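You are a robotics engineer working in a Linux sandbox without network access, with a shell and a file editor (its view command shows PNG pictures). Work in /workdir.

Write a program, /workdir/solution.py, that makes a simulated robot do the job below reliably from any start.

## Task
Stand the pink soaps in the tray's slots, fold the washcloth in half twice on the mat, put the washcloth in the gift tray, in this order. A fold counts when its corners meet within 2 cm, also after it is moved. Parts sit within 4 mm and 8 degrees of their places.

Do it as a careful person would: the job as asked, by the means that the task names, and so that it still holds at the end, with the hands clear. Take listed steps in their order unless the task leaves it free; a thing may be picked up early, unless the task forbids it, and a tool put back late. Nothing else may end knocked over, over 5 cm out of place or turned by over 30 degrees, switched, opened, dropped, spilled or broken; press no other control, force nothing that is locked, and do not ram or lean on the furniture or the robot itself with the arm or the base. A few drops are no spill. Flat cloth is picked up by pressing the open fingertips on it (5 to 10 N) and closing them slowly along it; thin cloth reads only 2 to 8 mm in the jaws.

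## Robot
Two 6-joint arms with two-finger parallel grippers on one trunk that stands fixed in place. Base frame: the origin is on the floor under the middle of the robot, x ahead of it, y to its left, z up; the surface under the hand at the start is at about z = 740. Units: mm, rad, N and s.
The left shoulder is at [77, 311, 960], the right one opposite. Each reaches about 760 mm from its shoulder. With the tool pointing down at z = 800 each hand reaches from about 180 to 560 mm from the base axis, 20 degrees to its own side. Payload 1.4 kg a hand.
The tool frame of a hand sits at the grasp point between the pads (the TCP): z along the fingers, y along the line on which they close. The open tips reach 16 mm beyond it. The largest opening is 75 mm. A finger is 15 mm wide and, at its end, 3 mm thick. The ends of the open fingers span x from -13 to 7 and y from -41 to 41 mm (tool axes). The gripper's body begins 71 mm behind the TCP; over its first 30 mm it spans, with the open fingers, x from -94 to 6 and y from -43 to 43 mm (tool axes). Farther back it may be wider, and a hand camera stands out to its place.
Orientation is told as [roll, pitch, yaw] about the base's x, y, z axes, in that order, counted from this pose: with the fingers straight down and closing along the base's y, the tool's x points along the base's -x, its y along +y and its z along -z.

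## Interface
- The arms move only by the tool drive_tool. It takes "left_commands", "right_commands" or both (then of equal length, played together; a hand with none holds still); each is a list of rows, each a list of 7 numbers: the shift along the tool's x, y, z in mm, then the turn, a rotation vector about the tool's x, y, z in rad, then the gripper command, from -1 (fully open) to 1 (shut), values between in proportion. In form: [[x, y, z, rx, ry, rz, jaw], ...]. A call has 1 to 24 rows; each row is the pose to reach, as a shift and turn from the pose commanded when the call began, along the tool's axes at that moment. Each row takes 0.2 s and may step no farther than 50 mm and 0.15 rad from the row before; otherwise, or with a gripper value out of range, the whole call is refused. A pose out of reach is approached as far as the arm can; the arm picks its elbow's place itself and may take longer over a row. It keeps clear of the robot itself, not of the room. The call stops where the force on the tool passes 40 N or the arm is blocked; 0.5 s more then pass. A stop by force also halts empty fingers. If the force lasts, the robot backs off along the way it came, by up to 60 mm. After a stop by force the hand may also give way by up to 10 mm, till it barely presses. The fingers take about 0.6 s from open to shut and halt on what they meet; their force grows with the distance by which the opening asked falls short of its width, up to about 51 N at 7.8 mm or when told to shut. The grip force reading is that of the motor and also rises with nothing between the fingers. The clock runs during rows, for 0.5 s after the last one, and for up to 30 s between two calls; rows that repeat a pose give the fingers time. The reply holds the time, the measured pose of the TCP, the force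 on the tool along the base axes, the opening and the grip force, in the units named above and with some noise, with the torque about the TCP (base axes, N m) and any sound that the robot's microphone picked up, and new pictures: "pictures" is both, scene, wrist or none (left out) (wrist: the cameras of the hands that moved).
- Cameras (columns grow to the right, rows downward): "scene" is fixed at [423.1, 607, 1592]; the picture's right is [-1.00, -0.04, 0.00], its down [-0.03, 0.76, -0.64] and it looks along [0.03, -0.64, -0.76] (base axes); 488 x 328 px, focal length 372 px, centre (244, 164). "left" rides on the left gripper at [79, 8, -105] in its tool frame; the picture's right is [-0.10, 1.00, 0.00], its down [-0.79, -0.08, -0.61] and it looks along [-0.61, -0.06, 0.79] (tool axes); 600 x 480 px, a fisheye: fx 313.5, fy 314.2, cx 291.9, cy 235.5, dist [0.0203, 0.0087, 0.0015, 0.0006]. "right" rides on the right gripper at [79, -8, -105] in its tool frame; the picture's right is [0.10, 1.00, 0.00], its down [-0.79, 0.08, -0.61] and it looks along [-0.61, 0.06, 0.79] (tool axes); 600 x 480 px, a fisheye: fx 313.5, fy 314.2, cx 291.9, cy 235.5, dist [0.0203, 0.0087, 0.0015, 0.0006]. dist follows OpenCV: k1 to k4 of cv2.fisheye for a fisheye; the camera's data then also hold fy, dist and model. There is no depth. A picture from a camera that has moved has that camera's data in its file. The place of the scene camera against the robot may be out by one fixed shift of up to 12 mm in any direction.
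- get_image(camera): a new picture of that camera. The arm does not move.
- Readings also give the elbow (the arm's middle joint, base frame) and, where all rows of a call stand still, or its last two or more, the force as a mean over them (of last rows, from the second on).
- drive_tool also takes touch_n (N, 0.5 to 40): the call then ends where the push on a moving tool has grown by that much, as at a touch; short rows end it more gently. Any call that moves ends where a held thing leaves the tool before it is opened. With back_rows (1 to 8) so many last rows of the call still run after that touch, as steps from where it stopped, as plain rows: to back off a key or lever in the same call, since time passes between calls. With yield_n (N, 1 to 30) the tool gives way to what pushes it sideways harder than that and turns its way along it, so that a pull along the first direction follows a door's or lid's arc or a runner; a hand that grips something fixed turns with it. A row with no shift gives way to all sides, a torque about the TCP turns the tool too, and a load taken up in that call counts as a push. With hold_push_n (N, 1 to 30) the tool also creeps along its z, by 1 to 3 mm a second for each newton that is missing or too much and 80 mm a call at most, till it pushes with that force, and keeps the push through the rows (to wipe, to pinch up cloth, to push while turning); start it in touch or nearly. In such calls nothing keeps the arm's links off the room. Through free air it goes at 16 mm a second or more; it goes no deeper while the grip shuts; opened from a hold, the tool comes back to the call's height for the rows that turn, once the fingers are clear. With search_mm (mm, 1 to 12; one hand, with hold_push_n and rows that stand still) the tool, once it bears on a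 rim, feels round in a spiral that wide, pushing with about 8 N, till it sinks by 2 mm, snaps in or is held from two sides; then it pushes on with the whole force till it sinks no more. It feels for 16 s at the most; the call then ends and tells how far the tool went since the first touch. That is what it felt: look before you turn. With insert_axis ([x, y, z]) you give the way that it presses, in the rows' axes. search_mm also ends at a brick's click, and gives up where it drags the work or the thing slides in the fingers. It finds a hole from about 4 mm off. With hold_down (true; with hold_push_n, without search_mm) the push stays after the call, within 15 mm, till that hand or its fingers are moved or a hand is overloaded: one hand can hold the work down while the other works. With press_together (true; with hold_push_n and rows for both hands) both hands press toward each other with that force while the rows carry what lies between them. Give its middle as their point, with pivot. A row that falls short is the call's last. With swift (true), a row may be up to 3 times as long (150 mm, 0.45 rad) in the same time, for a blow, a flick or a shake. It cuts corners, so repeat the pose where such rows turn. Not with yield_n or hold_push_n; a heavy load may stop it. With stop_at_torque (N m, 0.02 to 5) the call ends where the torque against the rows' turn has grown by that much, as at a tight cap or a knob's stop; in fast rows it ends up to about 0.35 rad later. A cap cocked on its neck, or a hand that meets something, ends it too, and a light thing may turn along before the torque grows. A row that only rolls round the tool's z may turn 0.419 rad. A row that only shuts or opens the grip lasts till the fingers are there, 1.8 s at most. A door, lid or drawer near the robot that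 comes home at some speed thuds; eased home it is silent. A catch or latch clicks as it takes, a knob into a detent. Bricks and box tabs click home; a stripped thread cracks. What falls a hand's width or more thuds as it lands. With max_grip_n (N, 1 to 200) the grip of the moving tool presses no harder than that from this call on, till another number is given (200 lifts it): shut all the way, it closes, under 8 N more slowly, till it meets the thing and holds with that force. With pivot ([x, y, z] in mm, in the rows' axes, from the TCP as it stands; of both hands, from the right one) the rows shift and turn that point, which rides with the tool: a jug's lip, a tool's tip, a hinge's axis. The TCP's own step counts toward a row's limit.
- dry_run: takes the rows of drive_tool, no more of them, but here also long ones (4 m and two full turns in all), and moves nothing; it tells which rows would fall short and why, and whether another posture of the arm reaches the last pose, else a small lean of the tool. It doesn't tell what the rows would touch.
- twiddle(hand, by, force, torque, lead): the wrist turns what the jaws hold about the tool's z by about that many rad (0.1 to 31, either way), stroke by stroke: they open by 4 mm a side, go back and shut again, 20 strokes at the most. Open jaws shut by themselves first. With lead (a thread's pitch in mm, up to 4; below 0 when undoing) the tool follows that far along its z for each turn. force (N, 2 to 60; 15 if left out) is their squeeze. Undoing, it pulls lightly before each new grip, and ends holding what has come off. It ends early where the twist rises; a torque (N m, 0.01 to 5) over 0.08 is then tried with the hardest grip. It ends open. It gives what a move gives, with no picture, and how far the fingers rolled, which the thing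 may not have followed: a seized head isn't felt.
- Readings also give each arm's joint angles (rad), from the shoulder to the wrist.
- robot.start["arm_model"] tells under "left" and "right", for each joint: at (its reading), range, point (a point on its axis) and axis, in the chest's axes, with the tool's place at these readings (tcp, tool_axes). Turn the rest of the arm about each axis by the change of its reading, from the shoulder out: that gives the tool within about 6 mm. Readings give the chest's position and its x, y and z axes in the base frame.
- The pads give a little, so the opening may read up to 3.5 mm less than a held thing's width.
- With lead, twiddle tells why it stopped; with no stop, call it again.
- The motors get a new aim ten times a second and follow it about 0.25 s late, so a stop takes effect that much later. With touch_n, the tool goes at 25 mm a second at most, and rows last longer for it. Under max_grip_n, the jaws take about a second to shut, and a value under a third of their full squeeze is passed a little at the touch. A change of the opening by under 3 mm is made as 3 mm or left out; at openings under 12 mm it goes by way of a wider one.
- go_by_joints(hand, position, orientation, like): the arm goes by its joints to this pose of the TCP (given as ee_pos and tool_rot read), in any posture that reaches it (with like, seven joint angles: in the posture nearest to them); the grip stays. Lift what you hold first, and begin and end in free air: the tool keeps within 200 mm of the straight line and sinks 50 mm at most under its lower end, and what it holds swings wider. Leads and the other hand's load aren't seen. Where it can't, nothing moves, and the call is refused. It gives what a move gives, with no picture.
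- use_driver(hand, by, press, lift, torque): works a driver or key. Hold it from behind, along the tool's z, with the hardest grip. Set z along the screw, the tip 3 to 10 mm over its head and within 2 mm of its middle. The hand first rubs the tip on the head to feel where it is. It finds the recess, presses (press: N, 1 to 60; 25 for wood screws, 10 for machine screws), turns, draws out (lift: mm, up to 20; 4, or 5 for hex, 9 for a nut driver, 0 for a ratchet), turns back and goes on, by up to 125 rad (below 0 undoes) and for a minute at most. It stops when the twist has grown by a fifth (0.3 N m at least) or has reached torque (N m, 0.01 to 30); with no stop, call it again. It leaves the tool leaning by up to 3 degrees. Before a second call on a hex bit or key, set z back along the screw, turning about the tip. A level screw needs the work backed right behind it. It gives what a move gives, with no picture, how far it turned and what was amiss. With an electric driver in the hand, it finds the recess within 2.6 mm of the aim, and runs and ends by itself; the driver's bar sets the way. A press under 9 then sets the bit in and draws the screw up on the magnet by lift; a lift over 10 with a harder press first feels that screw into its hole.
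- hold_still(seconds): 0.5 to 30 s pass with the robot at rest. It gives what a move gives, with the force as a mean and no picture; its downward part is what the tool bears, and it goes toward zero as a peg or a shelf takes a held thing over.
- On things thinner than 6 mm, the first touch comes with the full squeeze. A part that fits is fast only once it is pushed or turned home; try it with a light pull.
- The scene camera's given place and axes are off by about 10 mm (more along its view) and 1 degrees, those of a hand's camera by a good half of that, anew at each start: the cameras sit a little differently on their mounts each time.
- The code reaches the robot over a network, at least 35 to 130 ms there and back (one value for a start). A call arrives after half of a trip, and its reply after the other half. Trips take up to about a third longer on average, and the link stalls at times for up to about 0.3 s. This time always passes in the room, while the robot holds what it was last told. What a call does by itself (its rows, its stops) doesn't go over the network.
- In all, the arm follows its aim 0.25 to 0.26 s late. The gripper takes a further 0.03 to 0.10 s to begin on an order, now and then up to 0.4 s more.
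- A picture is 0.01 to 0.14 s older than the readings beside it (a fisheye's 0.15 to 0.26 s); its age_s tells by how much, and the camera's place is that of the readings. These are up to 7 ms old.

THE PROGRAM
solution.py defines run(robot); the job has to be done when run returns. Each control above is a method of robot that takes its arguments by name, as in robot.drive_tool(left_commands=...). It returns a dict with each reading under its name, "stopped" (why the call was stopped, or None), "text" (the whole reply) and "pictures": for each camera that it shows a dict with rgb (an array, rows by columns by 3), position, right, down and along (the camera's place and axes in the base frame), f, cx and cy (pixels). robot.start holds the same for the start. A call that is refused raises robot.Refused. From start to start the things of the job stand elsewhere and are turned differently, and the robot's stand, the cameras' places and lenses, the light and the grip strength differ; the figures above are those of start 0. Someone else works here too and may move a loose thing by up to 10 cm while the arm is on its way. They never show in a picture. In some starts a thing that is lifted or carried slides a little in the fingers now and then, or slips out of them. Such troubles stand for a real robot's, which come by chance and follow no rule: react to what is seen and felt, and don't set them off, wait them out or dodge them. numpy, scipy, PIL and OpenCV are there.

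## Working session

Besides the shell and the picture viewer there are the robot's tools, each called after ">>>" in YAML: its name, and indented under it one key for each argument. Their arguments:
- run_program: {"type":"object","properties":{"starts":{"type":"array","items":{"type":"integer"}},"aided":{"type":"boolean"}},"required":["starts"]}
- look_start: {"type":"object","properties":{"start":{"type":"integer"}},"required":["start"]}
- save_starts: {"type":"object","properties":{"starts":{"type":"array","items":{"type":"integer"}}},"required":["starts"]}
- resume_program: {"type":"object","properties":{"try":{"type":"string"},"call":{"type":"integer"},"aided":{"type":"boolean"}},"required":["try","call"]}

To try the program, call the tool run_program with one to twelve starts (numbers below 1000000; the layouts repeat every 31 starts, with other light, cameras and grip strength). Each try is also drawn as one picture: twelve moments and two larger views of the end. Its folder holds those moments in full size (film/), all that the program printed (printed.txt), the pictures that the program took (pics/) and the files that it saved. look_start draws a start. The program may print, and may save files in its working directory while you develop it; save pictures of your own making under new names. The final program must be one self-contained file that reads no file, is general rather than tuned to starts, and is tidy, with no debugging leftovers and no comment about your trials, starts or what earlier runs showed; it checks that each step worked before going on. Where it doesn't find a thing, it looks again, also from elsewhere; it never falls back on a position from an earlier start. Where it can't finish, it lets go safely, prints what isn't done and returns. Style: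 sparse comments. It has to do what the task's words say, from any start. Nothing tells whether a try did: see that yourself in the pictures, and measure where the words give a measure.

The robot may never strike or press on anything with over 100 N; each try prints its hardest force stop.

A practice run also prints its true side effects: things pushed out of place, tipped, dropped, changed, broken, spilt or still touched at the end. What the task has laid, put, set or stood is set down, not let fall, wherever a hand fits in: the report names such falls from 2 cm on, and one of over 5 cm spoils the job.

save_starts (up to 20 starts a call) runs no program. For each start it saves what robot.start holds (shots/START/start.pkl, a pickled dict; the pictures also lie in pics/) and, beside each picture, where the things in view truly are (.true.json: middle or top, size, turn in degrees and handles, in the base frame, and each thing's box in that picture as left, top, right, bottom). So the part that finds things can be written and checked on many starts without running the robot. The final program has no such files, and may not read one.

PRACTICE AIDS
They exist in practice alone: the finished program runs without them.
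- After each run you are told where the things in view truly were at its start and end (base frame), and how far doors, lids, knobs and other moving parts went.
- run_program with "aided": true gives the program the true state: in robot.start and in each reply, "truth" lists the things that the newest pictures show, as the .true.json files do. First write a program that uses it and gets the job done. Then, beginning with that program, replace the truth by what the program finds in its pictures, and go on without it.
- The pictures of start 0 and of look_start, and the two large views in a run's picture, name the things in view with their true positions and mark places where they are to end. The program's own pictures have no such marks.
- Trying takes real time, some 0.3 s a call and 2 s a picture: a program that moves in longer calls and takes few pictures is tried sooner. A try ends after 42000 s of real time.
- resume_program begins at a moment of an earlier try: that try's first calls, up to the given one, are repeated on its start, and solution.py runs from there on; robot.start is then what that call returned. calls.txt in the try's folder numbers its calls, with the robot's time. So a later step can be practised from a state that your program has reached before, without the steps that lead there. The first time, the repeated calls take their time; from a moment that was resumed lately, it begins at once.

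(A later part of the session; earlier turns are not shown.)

```bash
cd /workdir; wc -l src/*.py; cat src/b_vision.py
```

```text
   212 src/a_geometry.py
   549 src/b_vision.py
   566 src/c_robot.py
   485 src/d_soaps.py
   190 src/e_cloth_sight.py
   245 src/f_cloth_plan.py
   427 src/g_cloth.py
    21 src/h_main.py
  2695 total
# ---------------------------------------------------------------- pictures

def sample(image, pixels):
    pixels = np.asarray(pixels, np.float32)
    shape = pixels.shape[:-1]
    out = cv2.remap(image, pixels.reshape(-1, shape[-1], 2), None, cv2.INTER_LINEAR,
                    borderMode=cv2.BORDER_CONSTANT, borderValue=0)
    return out.reshape(shape + image.shape[2:])


def disc(radius):
    return cv2.getStructuringElement(cv2.MORPH_ELLIPSE, (2 * int(radius) + 1,) * 2)


def ramp(x, low, high):
    return np.clip((x - low) / (high - low), 0, 1).astype(np.float32)


def given_pose(picture):
    axes = np.array([picture["right"], picture["down"], picture["along"]], float).T
    return np.array(picture["position"], float), rot(rotvec(axes))


class Grid:
    """A level raster over the table, indexed by x and then y."""

    def __init__(self, centre, half, step):
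        self.step = step
        self.origin = np.asarray(centre[:2], float) - half
        self.shape = tuple(np.round(2 * np.broadcast_to(half, 2) / step).astype(int) + 1)
        self.xy = self.origin + step * np.moveaxis(np.indices(self.shape), 0, -1)

    def points(self, z):
        return np.dstack([self.xy, np.broadcast_to(float(z), self.shape)])

    def place(self, index):
        return self.origin + self.step * np.asarray(index, float)

    def read(self, image, points):
        index = (np.asarray(points)[..., :2] - self.origin) / self.step
        return sample(image.astype(np.float32), np.atleast_2d(index[..., ::-1])).reshape(index.shape[:-1])

    def box(self, pose, half):
        local = to_local(pose, self.points(pose[0][2]))
        return (np.abs(local[..., :2]) <= half[:2]).all(-1)


class Heap:
    """Something shapeless that covers the marked cells of a grid up to a height."""

    def __init__(self, grid, mask, top):
        self.grid, self.mask, self.top = grid, mask, top
        self.distance = ndimage.distance_transform_edt(~mask) * grid.step if mask.any() else np.full(grid.shape, 1e3)

    def gap(self, points):
        index = np.clip(np.round((points[..., :2] - self.grid.origin) / self.grid.step).astype(int), 0, np.array(self.grid.shape) - 1)
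        beside, above = self.distance[index[..., 0], index[..., 1]], points[..., 2] - self.top
        return np.where(beside > 0, np.hypot(beside, np.maximum(above, 0)), above)


class View:
    """A picture with its camera's pose. red and blue are log colour ratios against green, zero on the table."""

    def __init__(self, picture, pose, white=None, hidden=None):
        self.pose = pose
        self.focal = np.array([picture["f"], picture.get("fy", picture["f"])], float)
        self.centre = np.array([picture["cx"], picture["cy"]], float)
        self.dist = picture.get("dist")
        rgb = picture["rgb"].astype(np.float32)
        smooth = np.log(cv2.GaussianBlur(rgb, (0, 0), 0.8) + 2)
        chroma = smooth[..., [0, 2]] - smooth[..., 1:2]
        self.rgb = cv2.GaussianBlur(rgb, (0, 0), 0.5)
        self.grey = self.rgb.mean(2)
        self.level = np.percentile(self.grey, 85)
        self.white = self.table_colour(chroma) if white is None else white
        self.red, self.blue = np.moveaxis((chroma - self.white).astype(np.float32), 2, 0)
        self.open = np.float32(ndimage.binary_fill_holes(self.grey > 0.06 * self.level) & (True if hidden is None else ~hidden))
        self.lit = ramp(self.grey, 0.1 * self.level, 0.2 * self.level)

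    def unmasked(self):
        view = copy.copy(self)
        view.open = np.ones_like(self.open)
        return view

    def without(self, boxes):
        view = copy.copy(self)
        view.open = self.open.copy()
        for box in boxes:
            cv2.fillConvexPoly(view.open, cv2.convexHull(np.int32(self.project(Box(box.pose, box.half + 3).corners()))), 0)
        return view

    def table_colour(self, chroma):
        pixels = self.project(Grid((500, -50), np.array([250, 450]), 8).points(TABLE_Z))
        grey, colour = sample(self.grey, pixels).ravel(), sample(chroma, pixels).reshape(-1, 2)
        plain = (grey > 5) & (colour[:, 1] > -0.35) & (colour[:, 0] - colour[:, 1] < 0.45)
        return np.median(colour[plain & (grey >= np.percentile(grey[plain], 60))], axis=0)

    def bend(self, angle):
        k, s = self.dist, angle * angle
        return 1 + s * (k[0] + s * (k[1] + s * (k[2] + s * k[3])))

    def project(self, points):
        X = to_local(self.pose, points)
        if self.dist is None:
            return X[..., :2] / np.maximum(X[..., 2:], 1e-3) * self.focal + self.centre
        radius = norm(X[..., :2]) + 1e-9
        angle = np.arctan2(radius, X[..., 2])
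        return X[..., :2] * (angle * self.bend(angle) / radius)[..., None] * self.focal + self.centre

    def rays(self, pixels):
        m = (np.asarray(pixels, float) - self.centre) / self.focal
        radius = norm(m) + 1e-9
        angle = np.arctan(radius)
        if self.dist is not None:
            for _ in range(8):
                angle = radius / self.bend(angle)
        local = np.concatenate([m * (np.sin(angle) / radius)[..., None], np.cos(angle)[..., None]], -1)
        return local @ self.pose[1].T

    def look_up(self, image, points):
        return sample(image, self.project(points))

    def sees(self, points):
        return self.look_up(self.open, points) > 0.9

    def wood(self):
        hue = -self.blue / np.maximum(self.red, 0.02)
        return ramp(self.red, 0.1, 0.16) * ramp(hue, 0.8, 1.1) * ramp(-hue, -2.7, -2.3) * self.lit

    def yellow(self):
        """Wood in the cloth's shadow looks yellow too, but is redder than the most of what does."""
        shaded = ramp(self.grey, 0.05 * self.level, 0.1 * self.level) * ramp(-self.blue, 0.45, 0.6)
        rough = ramp(-self.blue, 0.22, 0.34) * ramp(-self.blue - 2.4 * self.red, -0.04, 0.04) * np.maximum(self.lit, shaded)
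        tint = self.red + 0.13 * self.blue
        return rough * ramp(np.median(np.r_[tint[rough > 0.9], 0.06]) - tint, -0.095, -0.055)

    def green(self):
        return ramp(-self.red, 0.14, 0.22) * self.lit

    def pink(self):
        return ramp(self.red + 0.8 * self.blue, 0.05, 0.13) * ramp(self.red, 0.08, 0.14) * self.lit

    def pinkness(self):
        return np.maximum(self.red + 0.8 * self.blue, 0) * self.lit

    def plain(self):
        return ramp(-np.abs(self.red + 0.02), -0.13, -0.08) * ramp(-np.abs(self.blue), -0.18, -0.12) * self.lit


# ---------------------------------------------------------------- fitting outlines

def outline(corners, step, inset=2.0):
    """Points along a closed outline, and its direction at each."""
    points, directions = [], []
    for a, b in zip(corners, np.roll(corners, -1, axis=0)):
        length = norm(b - a)
        along = np.linspace(inset, length - inset, max(int(length / step), 2))
        points.append(a + along[:, None] * (b - a) / length)
        directions.append(np.tile((b - a) / length, (len(along), 1)))
    return np.vstack(points), np.vstack(directions)


def level_outline(centre, half, step):
    """Points round a level rectangle, with the direction along it and the one out of it."""
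    corners = np.array([[1, -1, 0], [1, 1, 0], [-1, 1, 0], [-1, -1, 0]]) * [half[0], half[1], 0] + centre
    points, along = outline(corners.astype(float), step, 2.5)
    return points, along, np.cross(along, UP)


def mat_model(eye):
    points, along, out = level_outline([0, 0, 0], [MAT_HALF] * 2, 6)
    points[((eye - points) * out).sum(1) > 0, 2] -= 1.5
    return [(points, along, out, is_mat_edge)]


def tray_model(eye, filled=()):
    points, along, out = level_outline([0, 0, TRAY_HEIGHT], TRAY_HALF, 5)
    points[((eye - points) * out).sum(1) > 0, 2] = 0
    slots = [(*level_outline([SLOT_X, y, TRAY_HEIGHT], SLOT_HALF, 3), is_slot_edge) for i, y in enumerate(SLOT_YS) if i not in filled]
    return [(points, along, out, is_tray_edge)] + slots


def soap_model(eye):
    """The rounded edges between a face that is turned to the eye and one that is not."""
    edges = []
    for axis, a, b in itertools.product(range(3), (-1, 1), (-1, 1)):
        first, second, direction = np.roll(np.eye(3), -axis - 1, axis=0)
        middle = (a * first + b * second) * (SOAP_HALF - SOAP_ROUNDING)
        if (a * first @ (eye - middle) > 0) != (b * second @ (eye - middle) > 0):
            out = unit(np.cross(direction, eye - middle))
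            out *= np.sign(out @ (a * first + b * second))
            span = np.arange(3 - SOAP_HALF[axis], SOAP_HALF[axis] - 2.9, 0.75 if axis == 1 else 1.2)[:, None]
            test = is_soap_end if axis == 1 and middle[2] > 0 else is_soap_edge
            edges.append((middle + SOAP_ROUNDING * out + span * direction, 0 * span + direction, 0 * span + out, test))
    return edges


def soap_top_model(eye):
    """The edges of a soap that show when it stands in a slot."""
    return [(points[high], along[high], out[high], test) for points, along, out, test in soap_model(eye) if (high := points[:, 2] > 3).any()]


def is_mat_edge(inside, outside):
    ratio = np.log((outside.grey + 1e-3) / (inside.grey + 1e-3))
    return ((ratio > 0.2) & (ratio < 1.2) & (inside.grey > 0.12) & (np.abs(inside.red + 0.06) < 0.07) & (inside.red < outside.red - 0.015)
            & (np.abs(inside.blue - 0.02) < 0.11) & (np.abs(outside.red) < 0.07) & (np.abs(outside.blue) < 0.12))


def is_wood(side):
    return (side.red > 0.12) & (side.blue < -0.9 * side.red) & (side.blue > -2.6 * side.red)


def is_tray_edge(inside, outside):
    return is_wood(inside) & (outside.red < 0.09) & (outside.blue > -0.17) & (outside.grey > 0.25)


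def is_slot_edge(inside, outside):
    return is_wood(outside) & (inside.red > 0.08) & (inside.blue < -0.6 * inside.red) & (outside.grey > 1.12 * inside.grey)


def is_soap_end(inside, outside):
    """An edge that can't be the border of a pale stripe."""
    soapy = (inside.red > -0.03) & (inside.blue > -0.22) & (inside.grey > 0.15)
    apart = (outside.grey < 0.8 * inside.grey) | (outside.blue < -0.28)
    return soapy & apart & (outside.red + 0.8 * outside.blue < 0.08) & (outside.soap < 0.5)


def is_soap_edge(inside, outside):
    pink_inside, pink_outside = (side.red + 0.8 * side.blue for side in (inside, outside))
    pink = (pink_inside > 0.07) & (inside.grey > 0.15) & (pink_outside < np.maximum(0.06, 0.4 * pink_inside))
    return (pink & (outside.soap < 0.5)) | ((inside.soap > 0.3) & is_soap_end(inside, outside))


class Shades:
    def __init__(self, values):
        self.grey, self.red, self.blue, self.soap = np.moveaxis(values, -1, 0)


def soap_mask(view, distance):
    """The soaps with their pale stripes filled in, as seen from that far."""
    radius = np.clip(5.5 * view.focal[0] / distance, 2, 16)
    return cv2.morphologyEx(view.pink(), cv2.MORPH_CLOSE, disc(radius))


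def trace_edges(view, layers, points, along, out, test, reach):
    """For each model point: the outward normal in the picture, the edge's offset along it, whether one was found."""
    pixels = view.project(points)
    tangent = unit(view.project(points + 0.5 * along) - pixels)
    normal = tangent[:, ::-1] * [1, -1]
    normal *= np.sign(((view.project(points + 0.5 * out) - pixels) * normal).sum(1))[:, None]
    line = pixels[:, None] + np.arange(-reach - 4, reach + 5)[None, :, None] * normal[:, None]
    profile = [sum(sample(layer, line + s * tangent[:, None]) for s in (-1.2, 0, 1.2)) / 3 for layer in layers]
    colour, shades, clear = profile
    slope = norm(colour[:, 4:-2] - colour[:, 2:-4])
    before, here, after = slope[:, :-2], slope[:, 1:-1], slope[:, 2:]
    good = (here >= before) & (here > after) & (here > 0.3 * norm(colour[:, 7:-1] - colour[:, 1:-7]))
    good &= test(Shades(shades[:, 1:-7]), Shades(shades[:, 7:-1])) & (np.minimum(clear[:, 1:-7], clear[:, 7:-1]) > 0.99)
    offsets = np.arange(-reach, reach + 1)
    merit = good * here * np.exp(-(offsets / reach) ** 2)
    best = (np.arange(len(points)), merit.argmax(1))
    a, b, c = before[best], here[best], after[best]
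    offset = offsets[best[1]] + np.clip(0.5 * (a - c) / np.minimum(a - 2 * b + c, -1e-9), -0.5, 0.5)
    return normal, offset, merit[best] > 0, clear[:, reach + 4] > 0.99


class Fit:
    """A model laid onto the edges in some views. The guess is trusted within sigmas along the given axes."""

    def __init__(self, views, model, guess, sigmas, reaches, axes=np.eye(3)):
        self.pose = guess
        turn = np.kron(np.eye(2), axes)
        prior = turn @ np.diag(np.asarray(sigmas, float) ** -2) @ turn.T
        layers = []
        for view in views:
            soap = soap_mask(view, norm(view.pose[0] - guess[0])) if model is soap_model else 0 * view.grey
            layers.append((view.rgb, np.dstack([view.grey / view.level, view.red, view.blue, soap]).astype(np.float32), view.open))
        for reach in reaches:
            rows, offsets = self.measure(views, layers, model, reach)
            drift = np.r_[self.pose[0] - guess[0], rotvec(self.pose[1] @ guess[1].T)]
            step = np.zeros(6)
            for scale in (reach, reach / 2, reach / 4, reach / 6, reach / 8):
                weights = 1 / (1 + ((offsets - rows @ step) / max(scale, 0.5)) ** 2) / max(reach / 3, 1) ** 2
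                self.information = rows.T @ (rows * weights[:, None])
                step = np.linalg.solve(self.information + prior, rows.T @ (weights * offsets) - prior @ drift)
            self.pose = self.pose[0] + step[:3], rot(step[3:]) @ self.pose[1]
        self.support = int((np.abs(offsets - rows @ step) < 1.0).sum())
        self.spread = np.sqrt(np.diag(np.linalg.inv(self.information + prior)))

    def measure(self, views, layers, model, reach):
        rows, offsets, self.in_sight = [], [], 0
        self.marks = []  #dev
        for view, layer in zip(views, layers):
            for points, along, out, test in model(to_local(self.pose, view.pose[0])):
                points, along, out = to_world(self.pose, points), along @ self.pose[1].T, out @ self.pose[1].T
                normal, offset, found, in_sight = trace_edges(view, layer, points, along, out, test, reach)
                pixels = view.project(points)
                slope = np.stack([((view.project(points + 0.1 * e) - pixels) * normal).sum(1) for e in np.eye(3)], 1) / 0.1
                rows.append(np.hstack([slope, np.cross(points - self.pose[0], slope)])[found])
                offsets.append(offset[found])
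                self.in_sight += int(in_sight.sum())
                self.marks.append((view, pixels, pixels + offset[:, None] * normal, found))  #dev
        return np.vstack(rows), np.concatenate(offsets)


# ---------------------------------------------------------------- finding things

WORK_AREA = ((470, -130), np.array([400, 640]))


def match_shape(grid, images, template, radius, turns):
    """The best score at each cell, and the turn that gives it. template(x, y) gives one weight map per image."""
    span = np.arange(-int(radius / grid.step), int(radius / grid.step) + 1) * grid.step
    X, Y = np.meshgrid(span, span, indexing="ij")
    best, best_turn = np.full(grid.shape, -np.inf), np.zeros(grid.shape)
    for turn in turns:
        c, s = np.cos(turn), np.sin(turn)
        weights = template(c * X + s * Y, c * Y - s * X)
        score = sum(cv2.filter2D(image.astype(np.float32), -1, weight.astype(np.float32), borderType=cv2.BORDER_CONSTANT)
                    for image, weight in zip(images, weights))
        best_turn[score > best] = turn
        best = np.maximum(best, score)
    return best, best_turn


def share(region):
    return region / max(region.sum(), 1)


def box_distance(x, y, half):
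    return np.maximum(np.abs(x) - half[0], np.abs(y) - half[1])


def peaks(grid, score, turn, z, count, apart):
    score = score.copy()
    for _ in range(count):
        index = np.unravel_index(score.argmax(), score.shape)
        yield score[index], (at_height(grid.place(index), z), rot_z(turn[index]))
        score[norm(grid.xy - grid.place(index)) < apart] = -np.inf


def find_mat(view):
    """The mat's fit in one view, its x axis leading away from the robot; None if it doesn't show."""
    grid = Grid(*WORK_AREA, 6)
    points = grid.points(MAT_Z)
    plain = view.look_up(view.plain() * view.open, points)
    shade = np.log(np.maximum(view.look_up(view.grey, points), 1) / view.level)
    teal = plain * ramp(-view.look_up(cv2.blur(view.red, (5, 5)), points), 0.015, 0.04) * ramp(shade, -1.6, -1.3)
    bright = plain * ramp(shade, -0.65, -0.3)

    def template(x, y):
        d = box_distance(x, y, [MAT_HALF] * 2)
        inner, outer = share((d < 0) & (d > -20)), share((d > 0) & (d < 20))
        return inner - outer, outer - inner, 2 * share(d < 0)

    score, turn = match_shape(grid, [teal, bright, view.look_up(view.yellow(), points)], template, 275, np.arange(0, np.pi / 2, 0.05))
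    fits = []
    for _, (centre, R) in peaks(grid, score, turn, MAT_Z, 3, 50):
        guess = centre, rot_z(heading(centre) + wrap(heading(R[:, 0]) - heading(centre), np.pi / 2))
        scale = view.focal[0] / norm(view.pose[0] - centre)
        reaches = [max(int(r * scale), 3) for r in (40, 28, 18, 10, 6, 3, 3)]
        fits.append(Fit([view], mat_model, guess, [30, 30, 25, 0.07, 0.07, 0.1], reaches))
    fit = max(fits, key=lambda f: f.support)
    return fit if fit.support >= 70 else None


def find_tray(views, before=None, filled=()):
    """The tray's fit in some views; None if it doesn't show. Filled slots hide which way round it is, so it keeps that."""
    grid = Grid(*WORK_AREA, 5)
    woods, darks, seen = [], [], []
    for view in views:
        wood, top = view.wood(), grid.points(TABLE_Z + TRAY_HEIGHT)
        covered = view.look_up(np.maximum(1 - view.lit * view.open, view.pink()), top)
        seen.append(view.look_up(np.ones_like(wood), top) * (1 - covered))
        woods.append(np.minimum(view.look_up(wood, top), view.look_up(np.maximum(wood, 1 - view.lit), grid.points(TABLE_Z + 3))))
        shade = np.log(view.look_up(view.grey, top) + 2)
        darks.append(ramp(cv2.morphologyEx(shade, cv2.MORPH_BLACKHAT, disc(4)), 0.1, 0.4) * view.look_up(np.maximum(wood, 1 - view.lit), top))
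    total = np.maximum(sum(seen), 1)
    wood = sum(s * (2 * w - 1) for s, w in zip(seen, woods)) / total
    dark = sum(s * d for s, d in zip(seen, darks)) / total

    def template(x, y):
        d = box_distance(x, y, TRAY_HALF)
        slots = np.any([box_distance(x - SLOT_X, y - slot, SLOT_HALF) < 0 for slot in SLOT_YS], axis=0)
        return share(d < 0) - 0.7 * share((d > 0) & (d < 25)), share(slots) - share((d < 0) & (x > 55) & ~slots)

    score, turn = match_shape(grid, [wood, dark], template, 200, np.arange(0, 2 * np.pi, 0.07))
    guesses = [compose(pose, (np.zeros(3), rot_z(flip))) for _, pose in peaks(grid, score, turn, TABLE_Z, 2, 80) for flip in (0, np.pi)]
    guesses = [guess for guess in guesses if not filled or guess[1][:, 0] @ before[1][:, 0] >= 0]
    model = functools.partial(tray_model, filled=filled)
    fit = max((Fit(views, model, guess, [15, 15, 3, 0.015, 0.015, 0.1], (8, 5, 4, 3, 3)) for guess in guesses), key=lambda f: f.support)
    return fit if fit.support >= max(100, 0.3 * fit.in_sight) else None


def hull(views, masks, points, least=1.5):
    """For each point, the share of the views that see it in which it lies on the mask."""
    seen = sum(view.look_up(view.open, points) for view in views)
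    return sum(view.look_up(mask * view.open, points) for view, mask in zip(views, masks)) / np.maximum(seen, least)


def without_holes(mask):
    filled = np.zeros(mask.shape, np.float32)
    for contour in cv2.findContours(cv2.morphologyEx(np.uint8(mask > 0.5), cv2.MORPH_CLOSE, disc(12)), cv2.RETR_EXTERNAL, cv2.CHAIN_APPROX_SIMPLE)[0]:
        cv2.fillConvexPoly(filled, cv2.convexHull(contour), 1)
    return filled


def find_heap(views, masks, top):
    grid = Grid(*WORK_AREA, 5)
    mask = (hull(views, masks, grid.points(TABLE_Z + 18), 1) > 0.6).astype(np.uint8)
    return Heap(grid, cv2.morphologyEx(mask, cv2.MORPH_OPEN, disc(2)) > 0, top)


def soap_cover(views, soap):
    """The share of a soap's body that shows as soap in the views."""
    points = to_world(soap, np.array(list(itertools.product((-0.8, -0.3, 0.3, 0.8), repeat=3))) * SOAP_HALF)[None]
    return hull(views, [soap_mask(view, norm(view.pose[0] - soap[0])) for view in views], points, 0.5).mean()


def fit_resting_soap(views, guess, slack, reaches, least=0.2):
    """The fit of a soap at the guess's height and tilt; None unless the views bear out at least that share of its edges."""
    fit = Fit(views, soap_model, guess, [slack, slack, 0.4, 0.002, 0.002, slack / 40], reaches)
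    snap_fit('soap', fit, 70)  #dev
    fit.cover = soap_cover(views, fit.pose)
    return fit if fit.support >= max(25, least * fit.in_sight) and fit.cover > 0.7 else None


class Pattern:
    """The stripes on a soap as one view shows them, by which it is followed in later ones."""

    def __init__(self, view, soap):
        faces = []
        for axis, sign in itertools.product(range(3), (-1, 1)):
            spans = [[sign * half] if i == axis else np.arange(-2 - half, half + 2.1) for i, half in enumerate(SOAP_HALF)]
            faces += [[*point, *sign * np.eye(3)[axis]] for point in itertools.product(*spans)]
        self.points, self.normals = np.hsplit(np.array(faces), 2)
        self.shades = view.look_up(view.pinkness(), to_world(soap, self.points))
        self.known = self.facing(view, soap) & view.sees(to_world(soap, self.points))

    def facing(self, view, soap):
        return (unit(to_local(soap, view.pose[0]) - self.points) * self.normals).sum(1) > 0.3

    def follow(self, view, guess, axes, turns=True):
        """The soap's pose, sought by shifts along some axes and turns about the second of them."""
        use = self.known & self.facing(view, guess)
        image, shades = view.pinkness(), unit(self.shades[use] - self.shades[use].mean())

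        def poses(moves):
            return guess[0] + moves[..., :3] @ axes.T, axes @ rot_y(moves[..., 3] * turns / 50) @ axes.T @ guess[1]

        def misses(moves):
            seen = view.look_up(image, carried(poses(moves), self.points[use]))
            return np.c_[unit(seen - seen.mean(1, keepdims=True)) - shades, 0.01 * moves]

        moves = np.array(list(itertools.product(np.arange(-15, 16, 1.5), [0], np.arange(-15, 19, 1.5), [0])))
        move = moves[norm(misses(moves)).argmin()]
        for _ in range(20):
            miss = misses(move + 0.25 * np.vstack([np.zeros(4), np.eye(4), -np.eye(4)]))
            move = move - np.clip(np.linalg.lstsq(2 * (miss[1:5] - miss[5:]).T, miss[0], rcond=None)[0], -1, 1)
        note('  pattern', diff(poses(move), guess), 1 - miss[0] @ miss[0] / 2, use.sum())  #dev
        return poses(move)


def find_soaps(views):
    """The poses of the soaps that stand or lie level on the bench."""
    grid = Grid(*WORK_AREA, 3)
    masks = [soap_mask(view, 1.15 * (view.pose[0][2] - TABLE_Z)) for view in views]
    low, middle, high = (hull(views, masks, grid.points(z)) ** 2 for z in (748, 760, 786))
    guesses = []
    for tilt, half, images in ((0, SOAP_HALF[:2], (low + middle + high) / 3), (np.pi / 2, SOAP_HALF[::2], (low + middle - high) / 2)):
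        def template(x, y):
            d = box_distance(x, y, half)
            return [share(d < 0) - 0.7 * share((d > 0) & (d < 9))]

        score, turn = match_shape(grid, [images], template, 50, np.arange(0, np.pi, 0.1))
        for value, (centre, R) in peaks(grid, score, turn, TABLE_Z + (12.5 if tilt else 27.5), 8, 26):
            if value > 0.25:
                guesses.append((centre, R @ rot_x(tilt)))
    fits = filter(None, (fit_resting_soap(views, guess, 6, (8, 6, 4, 3, 3), 0.35) for guess in guesses))
    soaps = []
    for fit in sorted(fits, key=lambda f: -f.support):
        inside = Box(fit.pose, 0.6 * SOAP_HALF).corners()
        if all(Box(soap, SOAP_HALF).gap(np.vstack([inside, fit.pose[0]])).min() > 0 for soap in soaps):
            soaps.append(fit.pose)
            note('  soap', fit.pose[0], np.degrees(heading(fit.pose[1][:, 0])), abs(fit.pose[1][2, 1]) < 0.7, fit.support, fit.in_sight, fit.cover)  #dev
    return soaps


def pinkest_place(views):
    """The point over the bench at which the views agree best on something pink; None if they show no such thing."""
    grid = Grid(*WORK_AREA, 6)
    masks = [soap_mask(view, 1.15 * (view.pose[0][2] - TABLE_Z)) for view in views]
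    points = np.array([grid.points(z) for z in TABLE_Z + np.arange(12, 75, 10)])
    score = np.array([cv2.blur(hull(views, masks, level), (7, 7)) for level in points])
    note('  pinkest', score.max(), points.reshape(-1, 3)[score.argmax()])  #dev
    return points.reshape(-1, 3)[score.argmax()] if score.max() > 0.3 else None


def find_stray(views):
    """The pose of a soap that has come to rest any which way, from close views of it; None if they show none."""
    place = pinkest_place(views) if views else None
    if place is None:
        return None
    compass, corners = direction(np.arange(24) * np.pi / 12).T, Box((np.zeros(3), np.eye(3)), SOAP_HALF - 1).corners()
    blots = []
    for view in views:
        distance = norm(view.pose[0] - place)
        pixels = np.argwhere(cv2.morphologyEx(soap_mask(view, distance) * view.open, cv2.MORPH_OPEN, disc(2)) > 0.5)[:, ::-1]
        pixels = pixels[norm(pixels - view.project(place)) < 52 * view.focal[0] / distance]
        blots += [(view, (pixels @ compass).max(0), distance / view.focal[0])] if len(pixels) else []

    def poses(states):
        return states[..., :3], rot_z(states[..., 3]) @ rot_x(states[..., 4]) @ rot_y(states[..., 5])

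    def misfits(states):
        """A soap has to hold all the pink, but may stand out where it is hidden."""
        body = carried(poses(states), corners)
        beyond = np.array([((view.project(body) @ compass).max(1) - extent) * scale for view, extent, scale in blots])
        return np.maximum(-beyond, 2 * np.log1p(np.abs(beyond) / 2)).mean((0, 2)) + 0.3 * np.maximum(TABLE_Z - body[..., 2].min(1), 0)

    random = np.random.default_rng(0)
    states = np.c_[np.tile(place, (100, 1)), random.uniform(0, 2 * np.pi, (100, 3))]
    misfit = misfits(states)
    for size in np.geomspace(1.5, 0.03, 400):
        trials = states + size * random.normal(size=states.shape) * np.repeat([7, 0.3], 3)
        better = (new := misfits(trials)) < misfit
        states[better], misfit[better] = trials[better], new[better]
    fits = [Fit(views, soap_model, poses(state), [3, 3, 3, 0.08, 0.08, 0.08], (7, 5, 3, 3)) for state in states[np.argsort(misfit)[:16:4]]]
    fit = max(fits, key=lambda fit: fit.support)
    snap_fit('stray', fit, 110)  #dev
    note('  STRAY', fit.pose[0], fit.pose[1][:, 1], fit.support, fit.in_sight, soap_cover(views, fit.pose), np.sort(misfit)[[0, 12, 50]])  #dev
    return fit.pose if fit.support >= max(100, 0.25 * fit.in_sight) and soap_cover(views, fit.pose) > 0.7 else None


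def fingertips(greys):
    """The pixels of the two open fingertips and the mask of the gripper, from pictures at various poses."""
    grey = np.percentile(greys, 80, axis=0).astype(np.float32)
    local = cv2.GaussianBlur(cv2.dilate(grey, disc(45)), (0, 0), 10)
    dark = cv2.morphologyEx((grey < 0.5 * np.minimum(local, np.percentile(grey, 70))).astype(np.uint8), cv2.MORPH_OPEN, disc(1))
    labels, _ = ndimage.label(dark)
    height, width = grey.shape
    gripper = labels == np.bincount(labels[-60:, width // 3:2 * width // 3].ravel())[1:].argmax() + 1
    tips = []
    for first, last in ((width // 5, width // 2), (width // 2, 4 * width // 5)):
        top = np.nonzero(gripper[:, first:last].any(1))[0][0]
        rows, columns = np.nonzero(gripper[top:top + 4, first:last])
        tips.append([first + columns.mean(), top + rows.mean()])
    return np.array(tips), gripper
```

```bash
cd /workdir; cat dev/sum.py; cat dev/build.py; ls dev | head -150 | tr '\n' ' '; echo; tail -5 runs/097_start200/log.txt | cut -c1-600; ls runs/097_start200 | head -30 | tr '\n' ' '; cat shots/0/pics/000_scene.true.json | head -c 1500
```

```text
# one line per try
import glob,re,sys
for pat in sys.argv[1:]:
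  for f in sorted(glob.glob('/workdir/runs/%s*/log.txt'%pat)):
    L=open(f).read().split('\n'); ev=[]
    for l in L:
        m=re.match(r'\[(\d+) (\d+)s\] (.*)',l)
        if not m: continue
        t=m.group(3); sp=re.search(r'span (\d+)',t); sp=sp.group(1) if sp else ''
        if t.startswith('SOAPS DONE'): ev.append('soaps@%s/%ss'%m.group(1,2))
        elif t.startswith('SPREAD'): ev.append('S')
        elif t.startswith('DRAG'): ev.append('D')
        elif t.startswith('PART'): ev.append('p')
        elif t.startswith('FOLD 1'): ev.append('F1@'+m.group(1))
        elif t.startswith('FOLD 2'): ev.append('F2')
        elif t.startswith('stroked'): ev.append('~')
        elif t.startswith('QUARTER'): ev.append('Q'+sp)
        elif t.startswith('  spread'): ev.append('(%s)'%t.split()[1])
        elif t.startswith('STOW'): ev.append('stow%s@%s'%(sp,m.group(1)))
        elif t.startswith('IN TRAY'): ev.append('T'+sp)
        elif t.startswith('patted'): ev.append('P'+sp)
        elif t.startswith('UNFOLD'): ev.append('UNFOLD@'+m.group(1))
        elif t.startswith('SURPRISE'): ev.append('<%s>'%' '.join(t.split()[1:])[:38])
        elif t.startswith('  !'): ev.append('!')
        elif t.startswith(('JAMMED','SITS HIGH','DRAW TRAY')): ev.append(t[:9].strip())
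        elif t.startswith('CLOTH DONE'): ev.append('DONE %s z%s'%(sp,sorted(int(z) for z in re.findall(r',(-?\d+)\)',t))))
        elif t.startswith('TROUBLE'): ev.append(t[:60])
    out=[]
    for e in ev:
        if out and out[-1][0]==e: out[-1][1]+=1
        else: out.append([e,1])
    print(f.split('/')[-2].replace('_start','_'),' '.join(e+('x%d'%n if n>1 else '') for e,n in out))
import sys,glob,re
mode=sys.argv[1] if len(sys.argv)>1 else 'dev'
parts=[open(f).read() for f in sorted(glob.glob('/workdir/src/*.py'))]
src=''.join(parts)
if mode=='final':
    src='\n'.join(l for l in src.split('\n') if not l.rstrip().endswith('#dev')).rstrip()+'\n'
else:
    src+='\n'+open('/workdir/dev/hooks.py').read()
    if mode!='dev': src+='\n'+open(mode).read()
compile(src,'solution.py','exec'); open('/workdir/solution.py','w').write(src)
import symtable,builtins
top=symtable.symtable(src,'s','exec'); known={s.get_name() for s in top.get_symbols() if s.is_assigned() or s.is_imported() or s.is_namespace()}|set(dir(builtins)); used=set()
def walk(t):
    for s in t.get_symbols():
        if s.is_global() and s.is_referenced():
            used.add(s.get_name())
            if s.get_name() not in known: print('UNDEFINED',s.get_name(),'in',t.get_name(),t.get_lineno())
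    for c in t.get_children(): walk(c)
walk(top)
attrs=set(re.findall(r'def (\w+)',src))|set(re.findall(r'\.(\w+)\b(?=[^\n(]*=)',src))|set(re.findall(r'__dict__|source',src))
for m in set(re.findall(r'\b(?:self|rig|arm|grip|outline|w)\.(\w+)',src))-attrs: print('ATTR?',m)
if mode=='final':
    for n in sorted(set(re.findall(r'def (\w+)',src))|{k for k in known if k.isupper()}):
        if len(re.findall(r'\b'+n+r'\b',src))==1 and n not in ('run','__init__'): print('UNUSED',n)
b2.sh base0.py build.py ed.py fit0.py hooks.py kin.py l.sh lay.py lg.sh lib.py mc.py mock.py mont.py off.py st.py stack.py sum.py t1.py t10.py t100.py t101.py t102.py t103.py t104.py t105.py t106.py t11.py t12.py t13.py t14.py t15.py t16.py t17.py t18.py t2.py t20.py t21.py t22.py t23.py t24.py t25.py t26.py t27.py t28.py t29.py t3.py t30.py t31.py t32.py t33.py t34.py t35.py t36.py t37.py t38.py t39.py t4.py t40.py t41.py t42.py t43.py t44.py t45.py t46.py t47.py t48.py t49.py t5.py t50.py t51.py t52.py t53.py t54.py t55.py t56.py t57.py t58.py t59.py t6.py t60.py t61.py t62.py t63.py t64.py t65.py t66.py t67.py t68.py t69.py t7.py t70.py t71.py t72.py t73.py t74.py t75.py t76.py t77.py t78.py t79.py t8.py t80.py t81.py t82.py t83.py t85.py t86.py t87.py t88.py t9.py t90.py t91.py t92.py t93.py t94.py t95.py t96.py t97.py t98.py t99.py vis0.py x.sh 
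[1010 1886s]    settle [-0.94 -0.26 -0.54 -0.26  0.21  0.32] [0.63 0.17 0.85 0.02 0.11 0.04]
[1012 1888s] pressed [-0.2 -0.7  4.8  9.2] [-2.6 -1.6  3.2  9.1]
[1014 1895s] shut (4.4, array([0.89, 0.13])) (6.2, array([-2.37,  1.55])) C (70,145,32) (86,144,22) (3,-87,3) (15,-99,12) span 253
[1018 1907s] led (3.7, array([ 0.29, -6.57, 10.77])) (4.4, array([-3.63,  7.79,  4.74])) C (135,130,1) (109,143,7) (23,-66,3) (29,-74,9) span 231
[1020 1910s] TROUBLE time limit
calls.txt d032_outline.jpg d034_outline.jpg d036_outline.jpg d038_outline.jpg d056_outline.jpg d058_outline.jpg d060_outline.jpg d062_outline.jpg d068_outline.jpg d071_outline.jpg d074_outline.jpg d077_outline.jpg d081_outline.jpg d084_outline.jpg d086_outline.jpg d088_outline.jpg d090_outline.jpg d092_outline.jpg d094_outline.jpg d100_outline.jpg d104_outline.jpg d107_outline.jpg d109_outline.jpg d111_outline.jpg d113_outline.jpg film film.png k001_tour_left.pkl k002_tour_right.pkl {"time_s": 0.0, "things": [{"name": "gift tray", "centre": [533.0, -296.0, 756.0], "size": [260.0, 208.0, 30.0], "yaw": -12.0, "tilt": 1, "foot_top_z": [740.0, 772.0], "box": [169, 88, 265, 150]}, {"name": "guest soap", "centre": [344.0, 283.0, 767.0], "size": [54.0, 24.0, 54.0], "yaw": -115.0, "tilt": 0, "foot_top_z": [740.0, 794.0], "box": [271, 275, 291, 309]}, {"name": "guest soap", "centre": [536.0, 206.0, 767.0], "size": [54.0, 24.0, 54.0], "yaw": -7.0, "tilt": 0, "foot_top_z": [740.0, 794.0], "box": [186, 246, 212, 268]}, {"name": "guest soap", "centre": [369.0, 190.0, 767.0], "size": [54.0, 24.0, 54.0], "yaw": -35.0, "tilt": 0, "foot_top_z": [740.0, 794.0], "box": [257, 239, 282, 268]}, {"name": "guest soap", "centre": [522.0, 152.0, 767.0], "size": [54.0, 24.0, 54.0], "yaw": 161.0, "tilt": 0, "foot_top_z": [740.0, 794.0], "box":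 [195, 224, 220, 249]}, {"name": "washcloth", "centre": [441.0, -27.0, 760.0], "corners": [[518.0, -118.0, 767.0], [516.0, -23.0, 752.0], [392.0, 100.0, 747.0], [309.0, -40.0, 754.0]], "top_z": 798.0, "own_corners": [[454.0, -25.0, 745.0], [529.0, -109.0, 745.0], [321.0, -20.0, 745.0], [446.0, 112.0, 746.0]], "lies_open": 0.4, "box": [213, 152, 290, 229]}, {"name": "mat", "top": [488.0, -40.0, 742.0], "size": [340.0, 340.0], "yaw": -90.0}, {"name": "gift tray", "top": [500.0, -289.0, 746.0], "size": [180.0, 196.0], "yaw": -12.0}, {"name": "brown mailer right front ear", "centre": [369.0, 433.0, 741.0], "handles": [[373.0, 416.0, 741.0]], "move
```

```bash
cd /workdir; for r in 079_start55 079_start73 080_start86 082_start39 084_start131 085_start137 087_start152 094_start175 094_start176 096_start46 097_start200 073_start31 073_start38 073_start51 075_start53; do echo "== $r"; grep -E "slipped out|PICK slot|PLACE" runs/$r/log.txt | grep -B2 -A1 "slipped out" | cut -c1-130; done
```

```text
== 079_start55
[159 312s] PLACE [ 304.92 -159.75  769.   -120.  ] False
[165 323s] PICK slot 0 0.31 right [ 301.95 -155.58  769.     60.01] 24.00 20.00
[175 347s] SURPRISE a soap slipped out of the fingers
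[192 378s] PICK slot 0 0.32 right [ 303.48 -152.95  767.36   59.62] 24.00 20.00
== 079_start73
[181 363s] PICK slot 1 0.58 right [ 435.19   47.63  769.   -120.2 ] 54.00 25.00
[190 386s] PLACE [ 616.01 -269.06  772.75  -75.56] True
[192 392s] SURPRISE a soap slipped out of the fingers
[228 468s] PICK slot 1 0.80 right [619.81 -79.44 776.48 -85.6 ] 54.00 35.00
== 080_start86
[89 167s] PLACE [303.68 189.94 767.    60.  ] False
[95 177s] PICK slot 2 0.39 right [299.88 190.78 767.    60.05] 24.00 25.00
[104 199s] SURPRISE a soap slipped out of the fingers
[121 231s] PICK slot 2 0.39 right [307.58 200.41 767.12  72.1 ] 24.00 25.00
== 082_start39
[125 241s] PLACE [449.51 -47.94 767.   -90.  ] False
[131 252s] PICK slot 0 0.16 right [447.51 -47.12 767.    90.01] 24.00 0.00
[139 270s] SURPRISE a soap slipped out of the fingers
[157 306s] PICK slot 0 0.16 right [444.74 -50.65 767.07  90.42] 24.00 0.00
== 084_start131
[63 111s] PICK slot 0 0.49 right [343.5  203.75 766.3   61.45] 24.00 30.00
[72 138s] SURPRISE a soap slipped out of the fingers
[90 177s] PICK slot 0 0.49 right [346.69 205.45 767.28  63.86] 24.00 30.00
--
[117 235s] PLACE [ 500.53 -272.03  775.21 -104.79] True
[126 250s] PICK slot 2 0.81 right [479.35 123.6  767.73 -36.65] 54.00 35.00
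[136 271s] SURPRISE a soap slipped out of the fingers
[154 312s] PICK slot 2 0.81 right [473.3  124.34 767.12 -34.94] 54.00 35.00
== 085_start137
[93 187s] PLACE [352.54 188.37 767.    30.  ] False
[99 198s] PICK slot 1 0.49 right [347.98 189.52 767.    29.85] 24.00 30.00
[108 218s] SURPRISE a soap slipped out of the fingers
[125 252s] PICK slot 1 0.49 right [346.51 180.93 766.87  30.38] 24.00 30.00
== 087_start152
[95 824s] PICK slot 3 0.26 right [ 320.37 -242.59  785.12  -58.91] 24.00 15.00
[103 839s] SURPRISE a soap slipped out of the fingers
[131 899s] PICK slot 3 0.18 right [ 315.66 -233.64  788.88  -57.96] 24.00 10.00
== 094_start175
[101 184s] PLACE [357.52 -79.89 769.    60.  ] False
[107 194s] PICK slot 2 0.16 right [354.97 -75.87 769.    60.27] 24.00 0.00
[116 213s] SURPRISE a soap slipped out of the fingers
[135 253s] PICK slot 2 0.16 right [353.57 -74.42 767.09  60.27] 24.00 0.00
[144 274s] SURPRISE a soap slipped out of the fingers
[162 308s] PICK slot 2 0.16 right [352.8  -74.32 767.03  59.86] 24.00 0.00
== 094_start176
[139 268s] PLACE [  62.17 -507.66  767.   -150.  ] False
[148 289s] PICK slot 0 0.31 right [  58.41 -506.77  767.   -150.05] 24.00 20.00
[156 304s] SURPRISE a soap slipped out of the fingers
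[198 403s] PICK slot 0 0.32 right [  49.98 -514.62  772.04 -148.54] 24.00 20.00
== 096_start46
[89 168s] PICK slot 0 2.16 right [364.57 247.98 767.54  35.47] 24.00 50.00
[99 197s] SURPRISE a soap slipped out of the fingers
[118 238s] PICK slot 0 2.16 right [365.79 245.11 766.47  35.6 ] 24.00 50.00
== 097_start200
[62 101s] PICK slot 0 0.49 right [269.26 231.34 767.36  92.38] 24.00 30.00
[72 126s] SURPRISE a soap slipped out of the fingers
[90 162s] PICK slot 0 0.39 right [265.17 224.02 766.45  93.21] 24.00 25.00
== 073_start31
[62 107s] PICK slot 3 0.90 right [341.93 284.26 768.35  64.72] 24.00 45.00
[70 128s] PLACE [ 635.77 -246.83  776.17  -12.61] True
[78 144s] SURPRISE a soap slipped out of the fingers
[97 181s] PICK slot 2 2.63 left [519.99 150.5  766.86 -18.91] 24.00 15.00
== 073_start38
[122 212s] PLACE [428.47  37.69 769.   -30.  ] False
[128 222s] PICK slot 3 0.20 right [421.86  42.29 769.   150.16] 24.00 10.00
[138 245s] SURPRISE a soap slipped out of the fingers
[157 286s] PICK slot 3 0.17 right [415.94  40.95 768.76 150.14] 24.00 5.00
[166 308s] PLACE [ 403.8  -245.94  776.63   75.39] True
[168 312s] SURPRISE a soap slipped out of the fingers
== 073_start51
[162 283s] PLACE [ 356.39 -115.58  769.      0.  ] False
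[168 293s] PICK slot 0 0.16 right [ 351.9  -113.23  769.     -0.1 ] 24.00 0.00
[177 312s] SURPRISE a soap slipped out of the fingers
[195 342s] PICK slot 0 0.16 right [ 351.72 -113.6   768.82   -4.26] 24.00 0.00
== 075_start53
[62 108s] PICK slot 0 0.20 right [474.9  -21.3  767.78  70.81] 24.00 10.00
[70 129s] PLACE [ 337.15 -512.46  773.41   26.72] True
[72 134s] SURPRISE a soap slipped out of the fingers
[91 173s] PICK slot 0 0.24 right [517.57 -69.5  767.3   66.24] 24.00 15.00
```

```bash
cd /workdir; cat dev/hooks.py; ls runs/*/k*stray*.pkl | head -30
```

```text
import pickle, os, time
np.set_printoptions(precision=2,suppress=True,linewidth=220)
_T={'t':0.0,'n':0,'k':0}
def note(*a):
    s=' '.join(f'{x:.2f}' if isinstance(x,(float,np.floating)) else str(x) for x in a)
    if '/runs/' in os.getcwd():
        with open('log.txt','a') as f: f.write(f"[{_T['n']} {_T['t']:.0f}s] {s}\n")
    else: print(s)
def keep(name,obj):
    if '/runs/' in os.getcwd():
        _T['k']+=1
        with open(f"k{_T['k']:03d}_{name}.pkl",'wb') as f: pickle.dump(obj,f)
def bgr(view): return np.clip(view.rgb[:,:,::-1]*190/view.level,0,255).astype(np.uint8)
def show_fit(fit,k=2,crop=False):
    out=[]
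    for v in dict.fromkeys(m[0] for m in fit.marks):
        im=cv2.resize(bgr(v),None,fx=k,fy=k,interpolation=cv2.INTER_CUBIC)
        for m in fit.marks:
            if m[0] is not v: continue
            for a,b,f in zip(*m[1:]):
                if np.abs(a).max()>2000: continue
                cv2.circle(im,tuple(np.int32((a*k+(k-1)/2)*8)),7,(0,255,0) if f else (255,80,0),-1,cv2.LINE_AA,3)
                if f: cv2.circle(im,tuple(np.int32((b*k+(k-1)/2)*8)),5,(0,0,255),-1,cv2.LINE_AA,3)
        if crop:
            P=np.vstack([m[1] for m in fit.marks if m[0] is v]); c=np.int32((P.min(0)+P.max(0))/2*k); r=int(crop*k)
            c=np.clip(c,0,im.shape[1::-1]); im=np.pad(im,((r,r),(r,r),(0,0)))[c[1]:c[1]+2*r,c[0]:c[0]+2*r]
        out.append(im)
    return out
def snap(name,im):
    if '/runs/' in os.getcwd():
        _T['k']+=1; cv2.imwrite(f"d{_T['k']:03d}_{name}.jpg",im,[cv2.IMWRITE_JPEG_QUALITY,88])
def calibrated(robot):
    rig=Rig(robot); key='/workdir/ck/cal_%s.pkl'%('_'.join('%.1f'%v for v in rig.scene_pose[0]))
    if os.path.exists(key):
        d=pickle.load(open(key,'rb'))
        for a in rig.arms: a.__dict__.update(d[a.name])
        rig.scene_pose,rig.scene_white,mat=d['scene']; rig.mat=mat
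        for a in rig.arms:
            if robot.start[a.name+'_gripper_force']>15: a.jaw=0
        if robot.start['time_s']<1: rig.stay(rig.arms,2,{a:75 for a in rig.arms}); rig.park(*rig.arms)
    else:
        Survey(rig).run(); mat=rig.mat
        d={a.name:{k:getattr(a,k) for k in ('errors','white','hidden','tips','mounts')} for a in rig.arms}; d['scene']=(rig.scene_pose,rig.scene_white,mat)
        pickle.dump(d,open(key,'wb'))
    return rig,mat
def truth(name,key=None):
    return [t for t in (_T.get('truth') or []) if t['name']==name and (key is None or key in t)]
def shot(rig,tag,cams=('scene','left','right')):
    ims=[]
    for c in cams[::-1]:
        im=rig.picture(c)['rgb'][:,:,::-1]
        if c=='scene': im=cv2.resize(im[40:,90:400],None,fx=480/288,fy=480/288,interpolation=cv2.INTER_CUBIC)[:480]
        else: im=im[:400,60:540]; im=np.pad(im,((0,80),(0,0),(0,0)))
        ims.append(np.clip(im*(200/np.percentile(im,90)),0,255).astype(np.uint8))
    im=np.ascontiguousarray(np.hstack(ims[::-1])); cv2.putText(im,tag,(5,20),0,0.7,(0,0,255),2); snap(tag,im)
    t=truth('washcloth')
    note(tag,*[(a.name[0],np.round(a.pose[0]).astype(int).tolist(),round(a.width,1),np.round(a.force).astype(int).tolist()) for a in rig.arms],*([np.int32(t[0]['own_corners']).tolist(),t[0].get('lies_open'),t[0].get('top_z')] if t else []))
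def snap_fit(tag,fit,crop=False,k=2):
    if _T.get('fits'):
        ims=show_fit(fit,k,crop); h=max(i.shape[0] for i in ims); im=np.hstack([np.pad(i,((0,h-i.shape[0]),(0,0),(0,0))) for i in ims])
        cv2.putText(im,'%s %d/%d'%(tag,fit.support,fit.in_sight),(5,20),0,0.6,(0,0,255),2); snap(tag,im); _T.setdefault('ims',[]).append(im)
def keep_views(tag,views,*more): keep(tag,([v.source for v in views],*more))
def show_pose(p): return np.r_[p[0],np.degrees(heading(p[1][:,0]))]
def diff(a,b): return np.r_[to_local(b,a[0]),np.degrees(rotvec(b[1].T@a[1]))]
_MATS=[[x,y,0] for x in (388,438,488) for y in (-90,-40,10)]+[[423,-338,0],[387,-303,0]]
def true_corners(rig,fresh=True):
    if not _T.get('truth'): return None
    if fresh: rig.picture('scene')
    t=truth('washcloth')
    if not t: return None
    off=at_height(rig.mat[0]-min(_MATS,key=lambda p:norm(p-at_height(rig.mat[0],0))),0)
    return np.array(t[0]['own_corners'])+off
def cloth_truth(rig):
    C=true_corners(rig)
    if C is None: return ''
    fr=_T.get('frame')
    if fr is not None:
        D=C[:,:2]-fr[:2]; u=direction(fr[2]); C=np.c_[D@u,fr[3]*(D@(u[::-1]*[-1,1])),C[:,2]]
    return 'C '+' '.join('(%.0f,%.0f,%.0f)'%(c[0],c[1],c[2]-MAT_Z) for c in C)+' span %.0f'%max(norm((a-b)[:2]) for a in C for b in C)
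def outline_picture(o,views):
    pts=o.grid.points(o.z); ims=[]
    for v in views:
        im=np.ascontiguousarray(v.look_up(bgr(v),pts))
        cv2.polylines(im,[np.int32((o.contour-o.grid.origin)/o.grid.step)[:,::-1]],True,(255,0,0),1)
        for p,h,d in o.corners():
            a=np.int32((p[:2]-o.grid.origin)/o.grid.step)[::-1]; cv2.circle(im,tuple(map(int,a)),4,(0,0,255),1)
        im=np.ascontiguousarray(im[::-1,::-1])
        for p,h,d in o.corners():
            a=np.array(o.grid.shape)[::-1]-np.int32((p[:2]-o.grid.origin)/o.grid.step)[::-1]; cv2.putText(im,'%.1f'%d,(int(a[0])+5,int(a[1])),0,0.5,(0,0,255),1)
        ims.append(im[66:-66,66:-66])
    return np.hstack(ims)
def snap_outline(o,views): snap('outline',outline_picture(o,views))
def resumed(robot):
    rig,mat=calibrated(robot); soaps=Soaps(rig); key='/workdir/ck/tray_%s.pkl'%('_'.join('%.1f'%v for v in rig.scene_pose[0]))
    if os.path.exists(key): soaps.tray,soaps.filled,heaps=pickle.load(open(key,'rb'))
    else:
        import json,re
        S=int(re.search(r'start(\d+)',os.getcwd()).group(1))%31
        t=[x for c in ('scene','right','left') for x in json.load(open(f'/workdir/shots/{S}/pics/000_{c}.true.json'))['things'] if x['name']=='gift tray' and 'centre' in x][0]
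        turn=[v for k,v in t.items() if 'turn' in k or 'yaw' in k][0]
        soaps.tray=(np.array(t.get('centre',t.get('top')),float),rot_z(np.radians(turn))); soaps.filled=[0,1,2,3]
        soaps.take_stock(); heaps=[h.__dict__|{'grid':h.grid.__dict__} for h in (soaps.cloth,soaps.bystanders)]; pickle.dump((soaps.tray,soaps.filled,heaps),open(key,'wb'))
    for i,h in enumerate(heaps):
        g=Grid.__new__(Grid); g.__dict__.update(h['grid']); heaps[i]=Heap(g,h['mask'],h['top'])
    soaps.cloth,soaps.bystanders=heaps
    soaps.scene=rig.scene_view()
    return rig,Washcloth(rig,soaps)
def collect(w,frame,corner,z,tag):
    rig=w.rig; place=placed(frame,[[*corner,0,0]],z)[0,:3]; arm=w.nearer_arm(place); views=[]; got=[]
    for u,v in ((0,0),(0.29,0.29),(0,1.0),(0.71,0.71),(1.2,0)):
        d=placed(frame,[[u*np.sign(corner[0]),v*np.sign(corner[1]),1,0]],0)[0,:3]-at_height(frame,0)
        views.append(rig.look_from(arm,place,unit(d))); e=views[-1].pose[0]
        got.append(np.r_[(in_frame(frame,e[:2])-corner)*np.sign(corner)/(e[2]-z),norm(e-place)/100].round(1).tolist())
    keep_views('rim_'+tag,views,frame,corner,z,true_corners(rig)); note('collected',tag,got)
def local_corners(rig,frame): return in_frame(frame,true_corners(rig)[:,:2])
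def true_near(rig,frame,corner):
    C=true_corners(rig,False)
    if C is None: return ''
    L=np.c_[in_frame(frame,C[:,:2]),C[:,2]-MAT_Z]; L=L[norm(L[:,:2]-corner)<70]
    return 'true '+' '.join('(%.0f,%.0f,%.0f)'%tuple(c) for c in L[np.argsort(L[:,2])])
def cloth_only(robot):
    rig,mat=calibrated(robot); soaps=Soaps(rig); soaps.take_stock(); loose=soaps.loose
    return rig,Washcloth(rig,soaps)
def from_run(robot,run,call):
    import glob,re
    S=re.search(r'start(\d+)',os.getcwd()).group(1); d='/workdir/runs/%s_start%s/'%(run,S)
    rig=Rig(robot); rig.picture('scene'); sv=Survey(rig); log=open(d+'log.txt').read().replace('\n ',' ')
    m=re.findall(r"misfits .*? mat \[(.*?)\] (\S+)",log)[-1]; rig.mat=sv.mat=sv.first_mat=(np.array(m[0].split(),float),rot_z(np.radians(float(m[1]))))
    for arm in rig.arms:
        shots=sum([pickle.load(open(f,'rb')) for f in sorted(glob.glob(d+'k*tour_%s.pkl'%arm.name))],[])
        arm.mounts=[compose(inverse(chain(arm.side,q)[0]),given_pose(p)) for p,q,_ in shots]; sv.digest(arm,shots)
    rig.mat=sv.mat; rig.park(*rig.arms); sv.align_scene()
    L=[l for l in log.split('\n') if l.startswith('[') and int(l[1:].split()[0])<=call]
    def last(pat): return np.array([x for l in L for x in re.findall(pat,l)][-1].split(),float)
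    soaps=Soaps(rig); t=last(r'\] tray \[(.*?)\]'); soaps.tray=(t[:3],rot_z(np.radians(t[3]))); soaps.filled=[0,1,2,3]
    soaps.cloth=soaps.bystanders=Box((np.zeros(3),np.eye(3)),[1,1,1]); soaps.scene=rig.scene_view()
    w=Washcloth(rig,soaps); return rig,w,last
runs/076_start0/k008_stray.pkl
runs/076_start0/k009_stray.pkl
runs/076_start0/k010_stray.pkl
runs/076_start0/k011_stray.pkl
runs/076_start0/k012_stray.pkl
runs/076_start0/k013_stray.pkl
runs/076_start0/k014_stray.pkl
runs/076_start0/k015_stray.pkl
runs/076_start0/k016_stray.pkl
runs/076_start0/k033_stray.pkl
runs/076_start0/k034_stray.pkl
runs/076_start0/k035_stray.pkl
runs/076_start0/k036_stray.pkl
runs/076_start0/k037_stray.pkl
runs/076_start0/k038_stray.pkl
runs/076_start0/k039_stray.pkl
runs/076_start0/k040_stray.pkl
runs/076_start0/k044_stray.pkl
runs/076_start0/k045_stray.pkl
runs/076_start0/k046_stray.pkl
runs/076_start0/k047_stray.pkl
runs/076_start0/k048_stray.pkl
runs/076_start0/k049_stray.pkl
runs/076_start0/k050_stray.pkl
runs/076_start0/k056_stray.pkl
runs/076_start0/k057_stray.pkl
runs/076_start0/k058_stray.pkl
runs/076_start0/k059_stray.pkl
runs/076_start0/k060_stray.pkl
runs/076_start0/k061_stray.pkl
```

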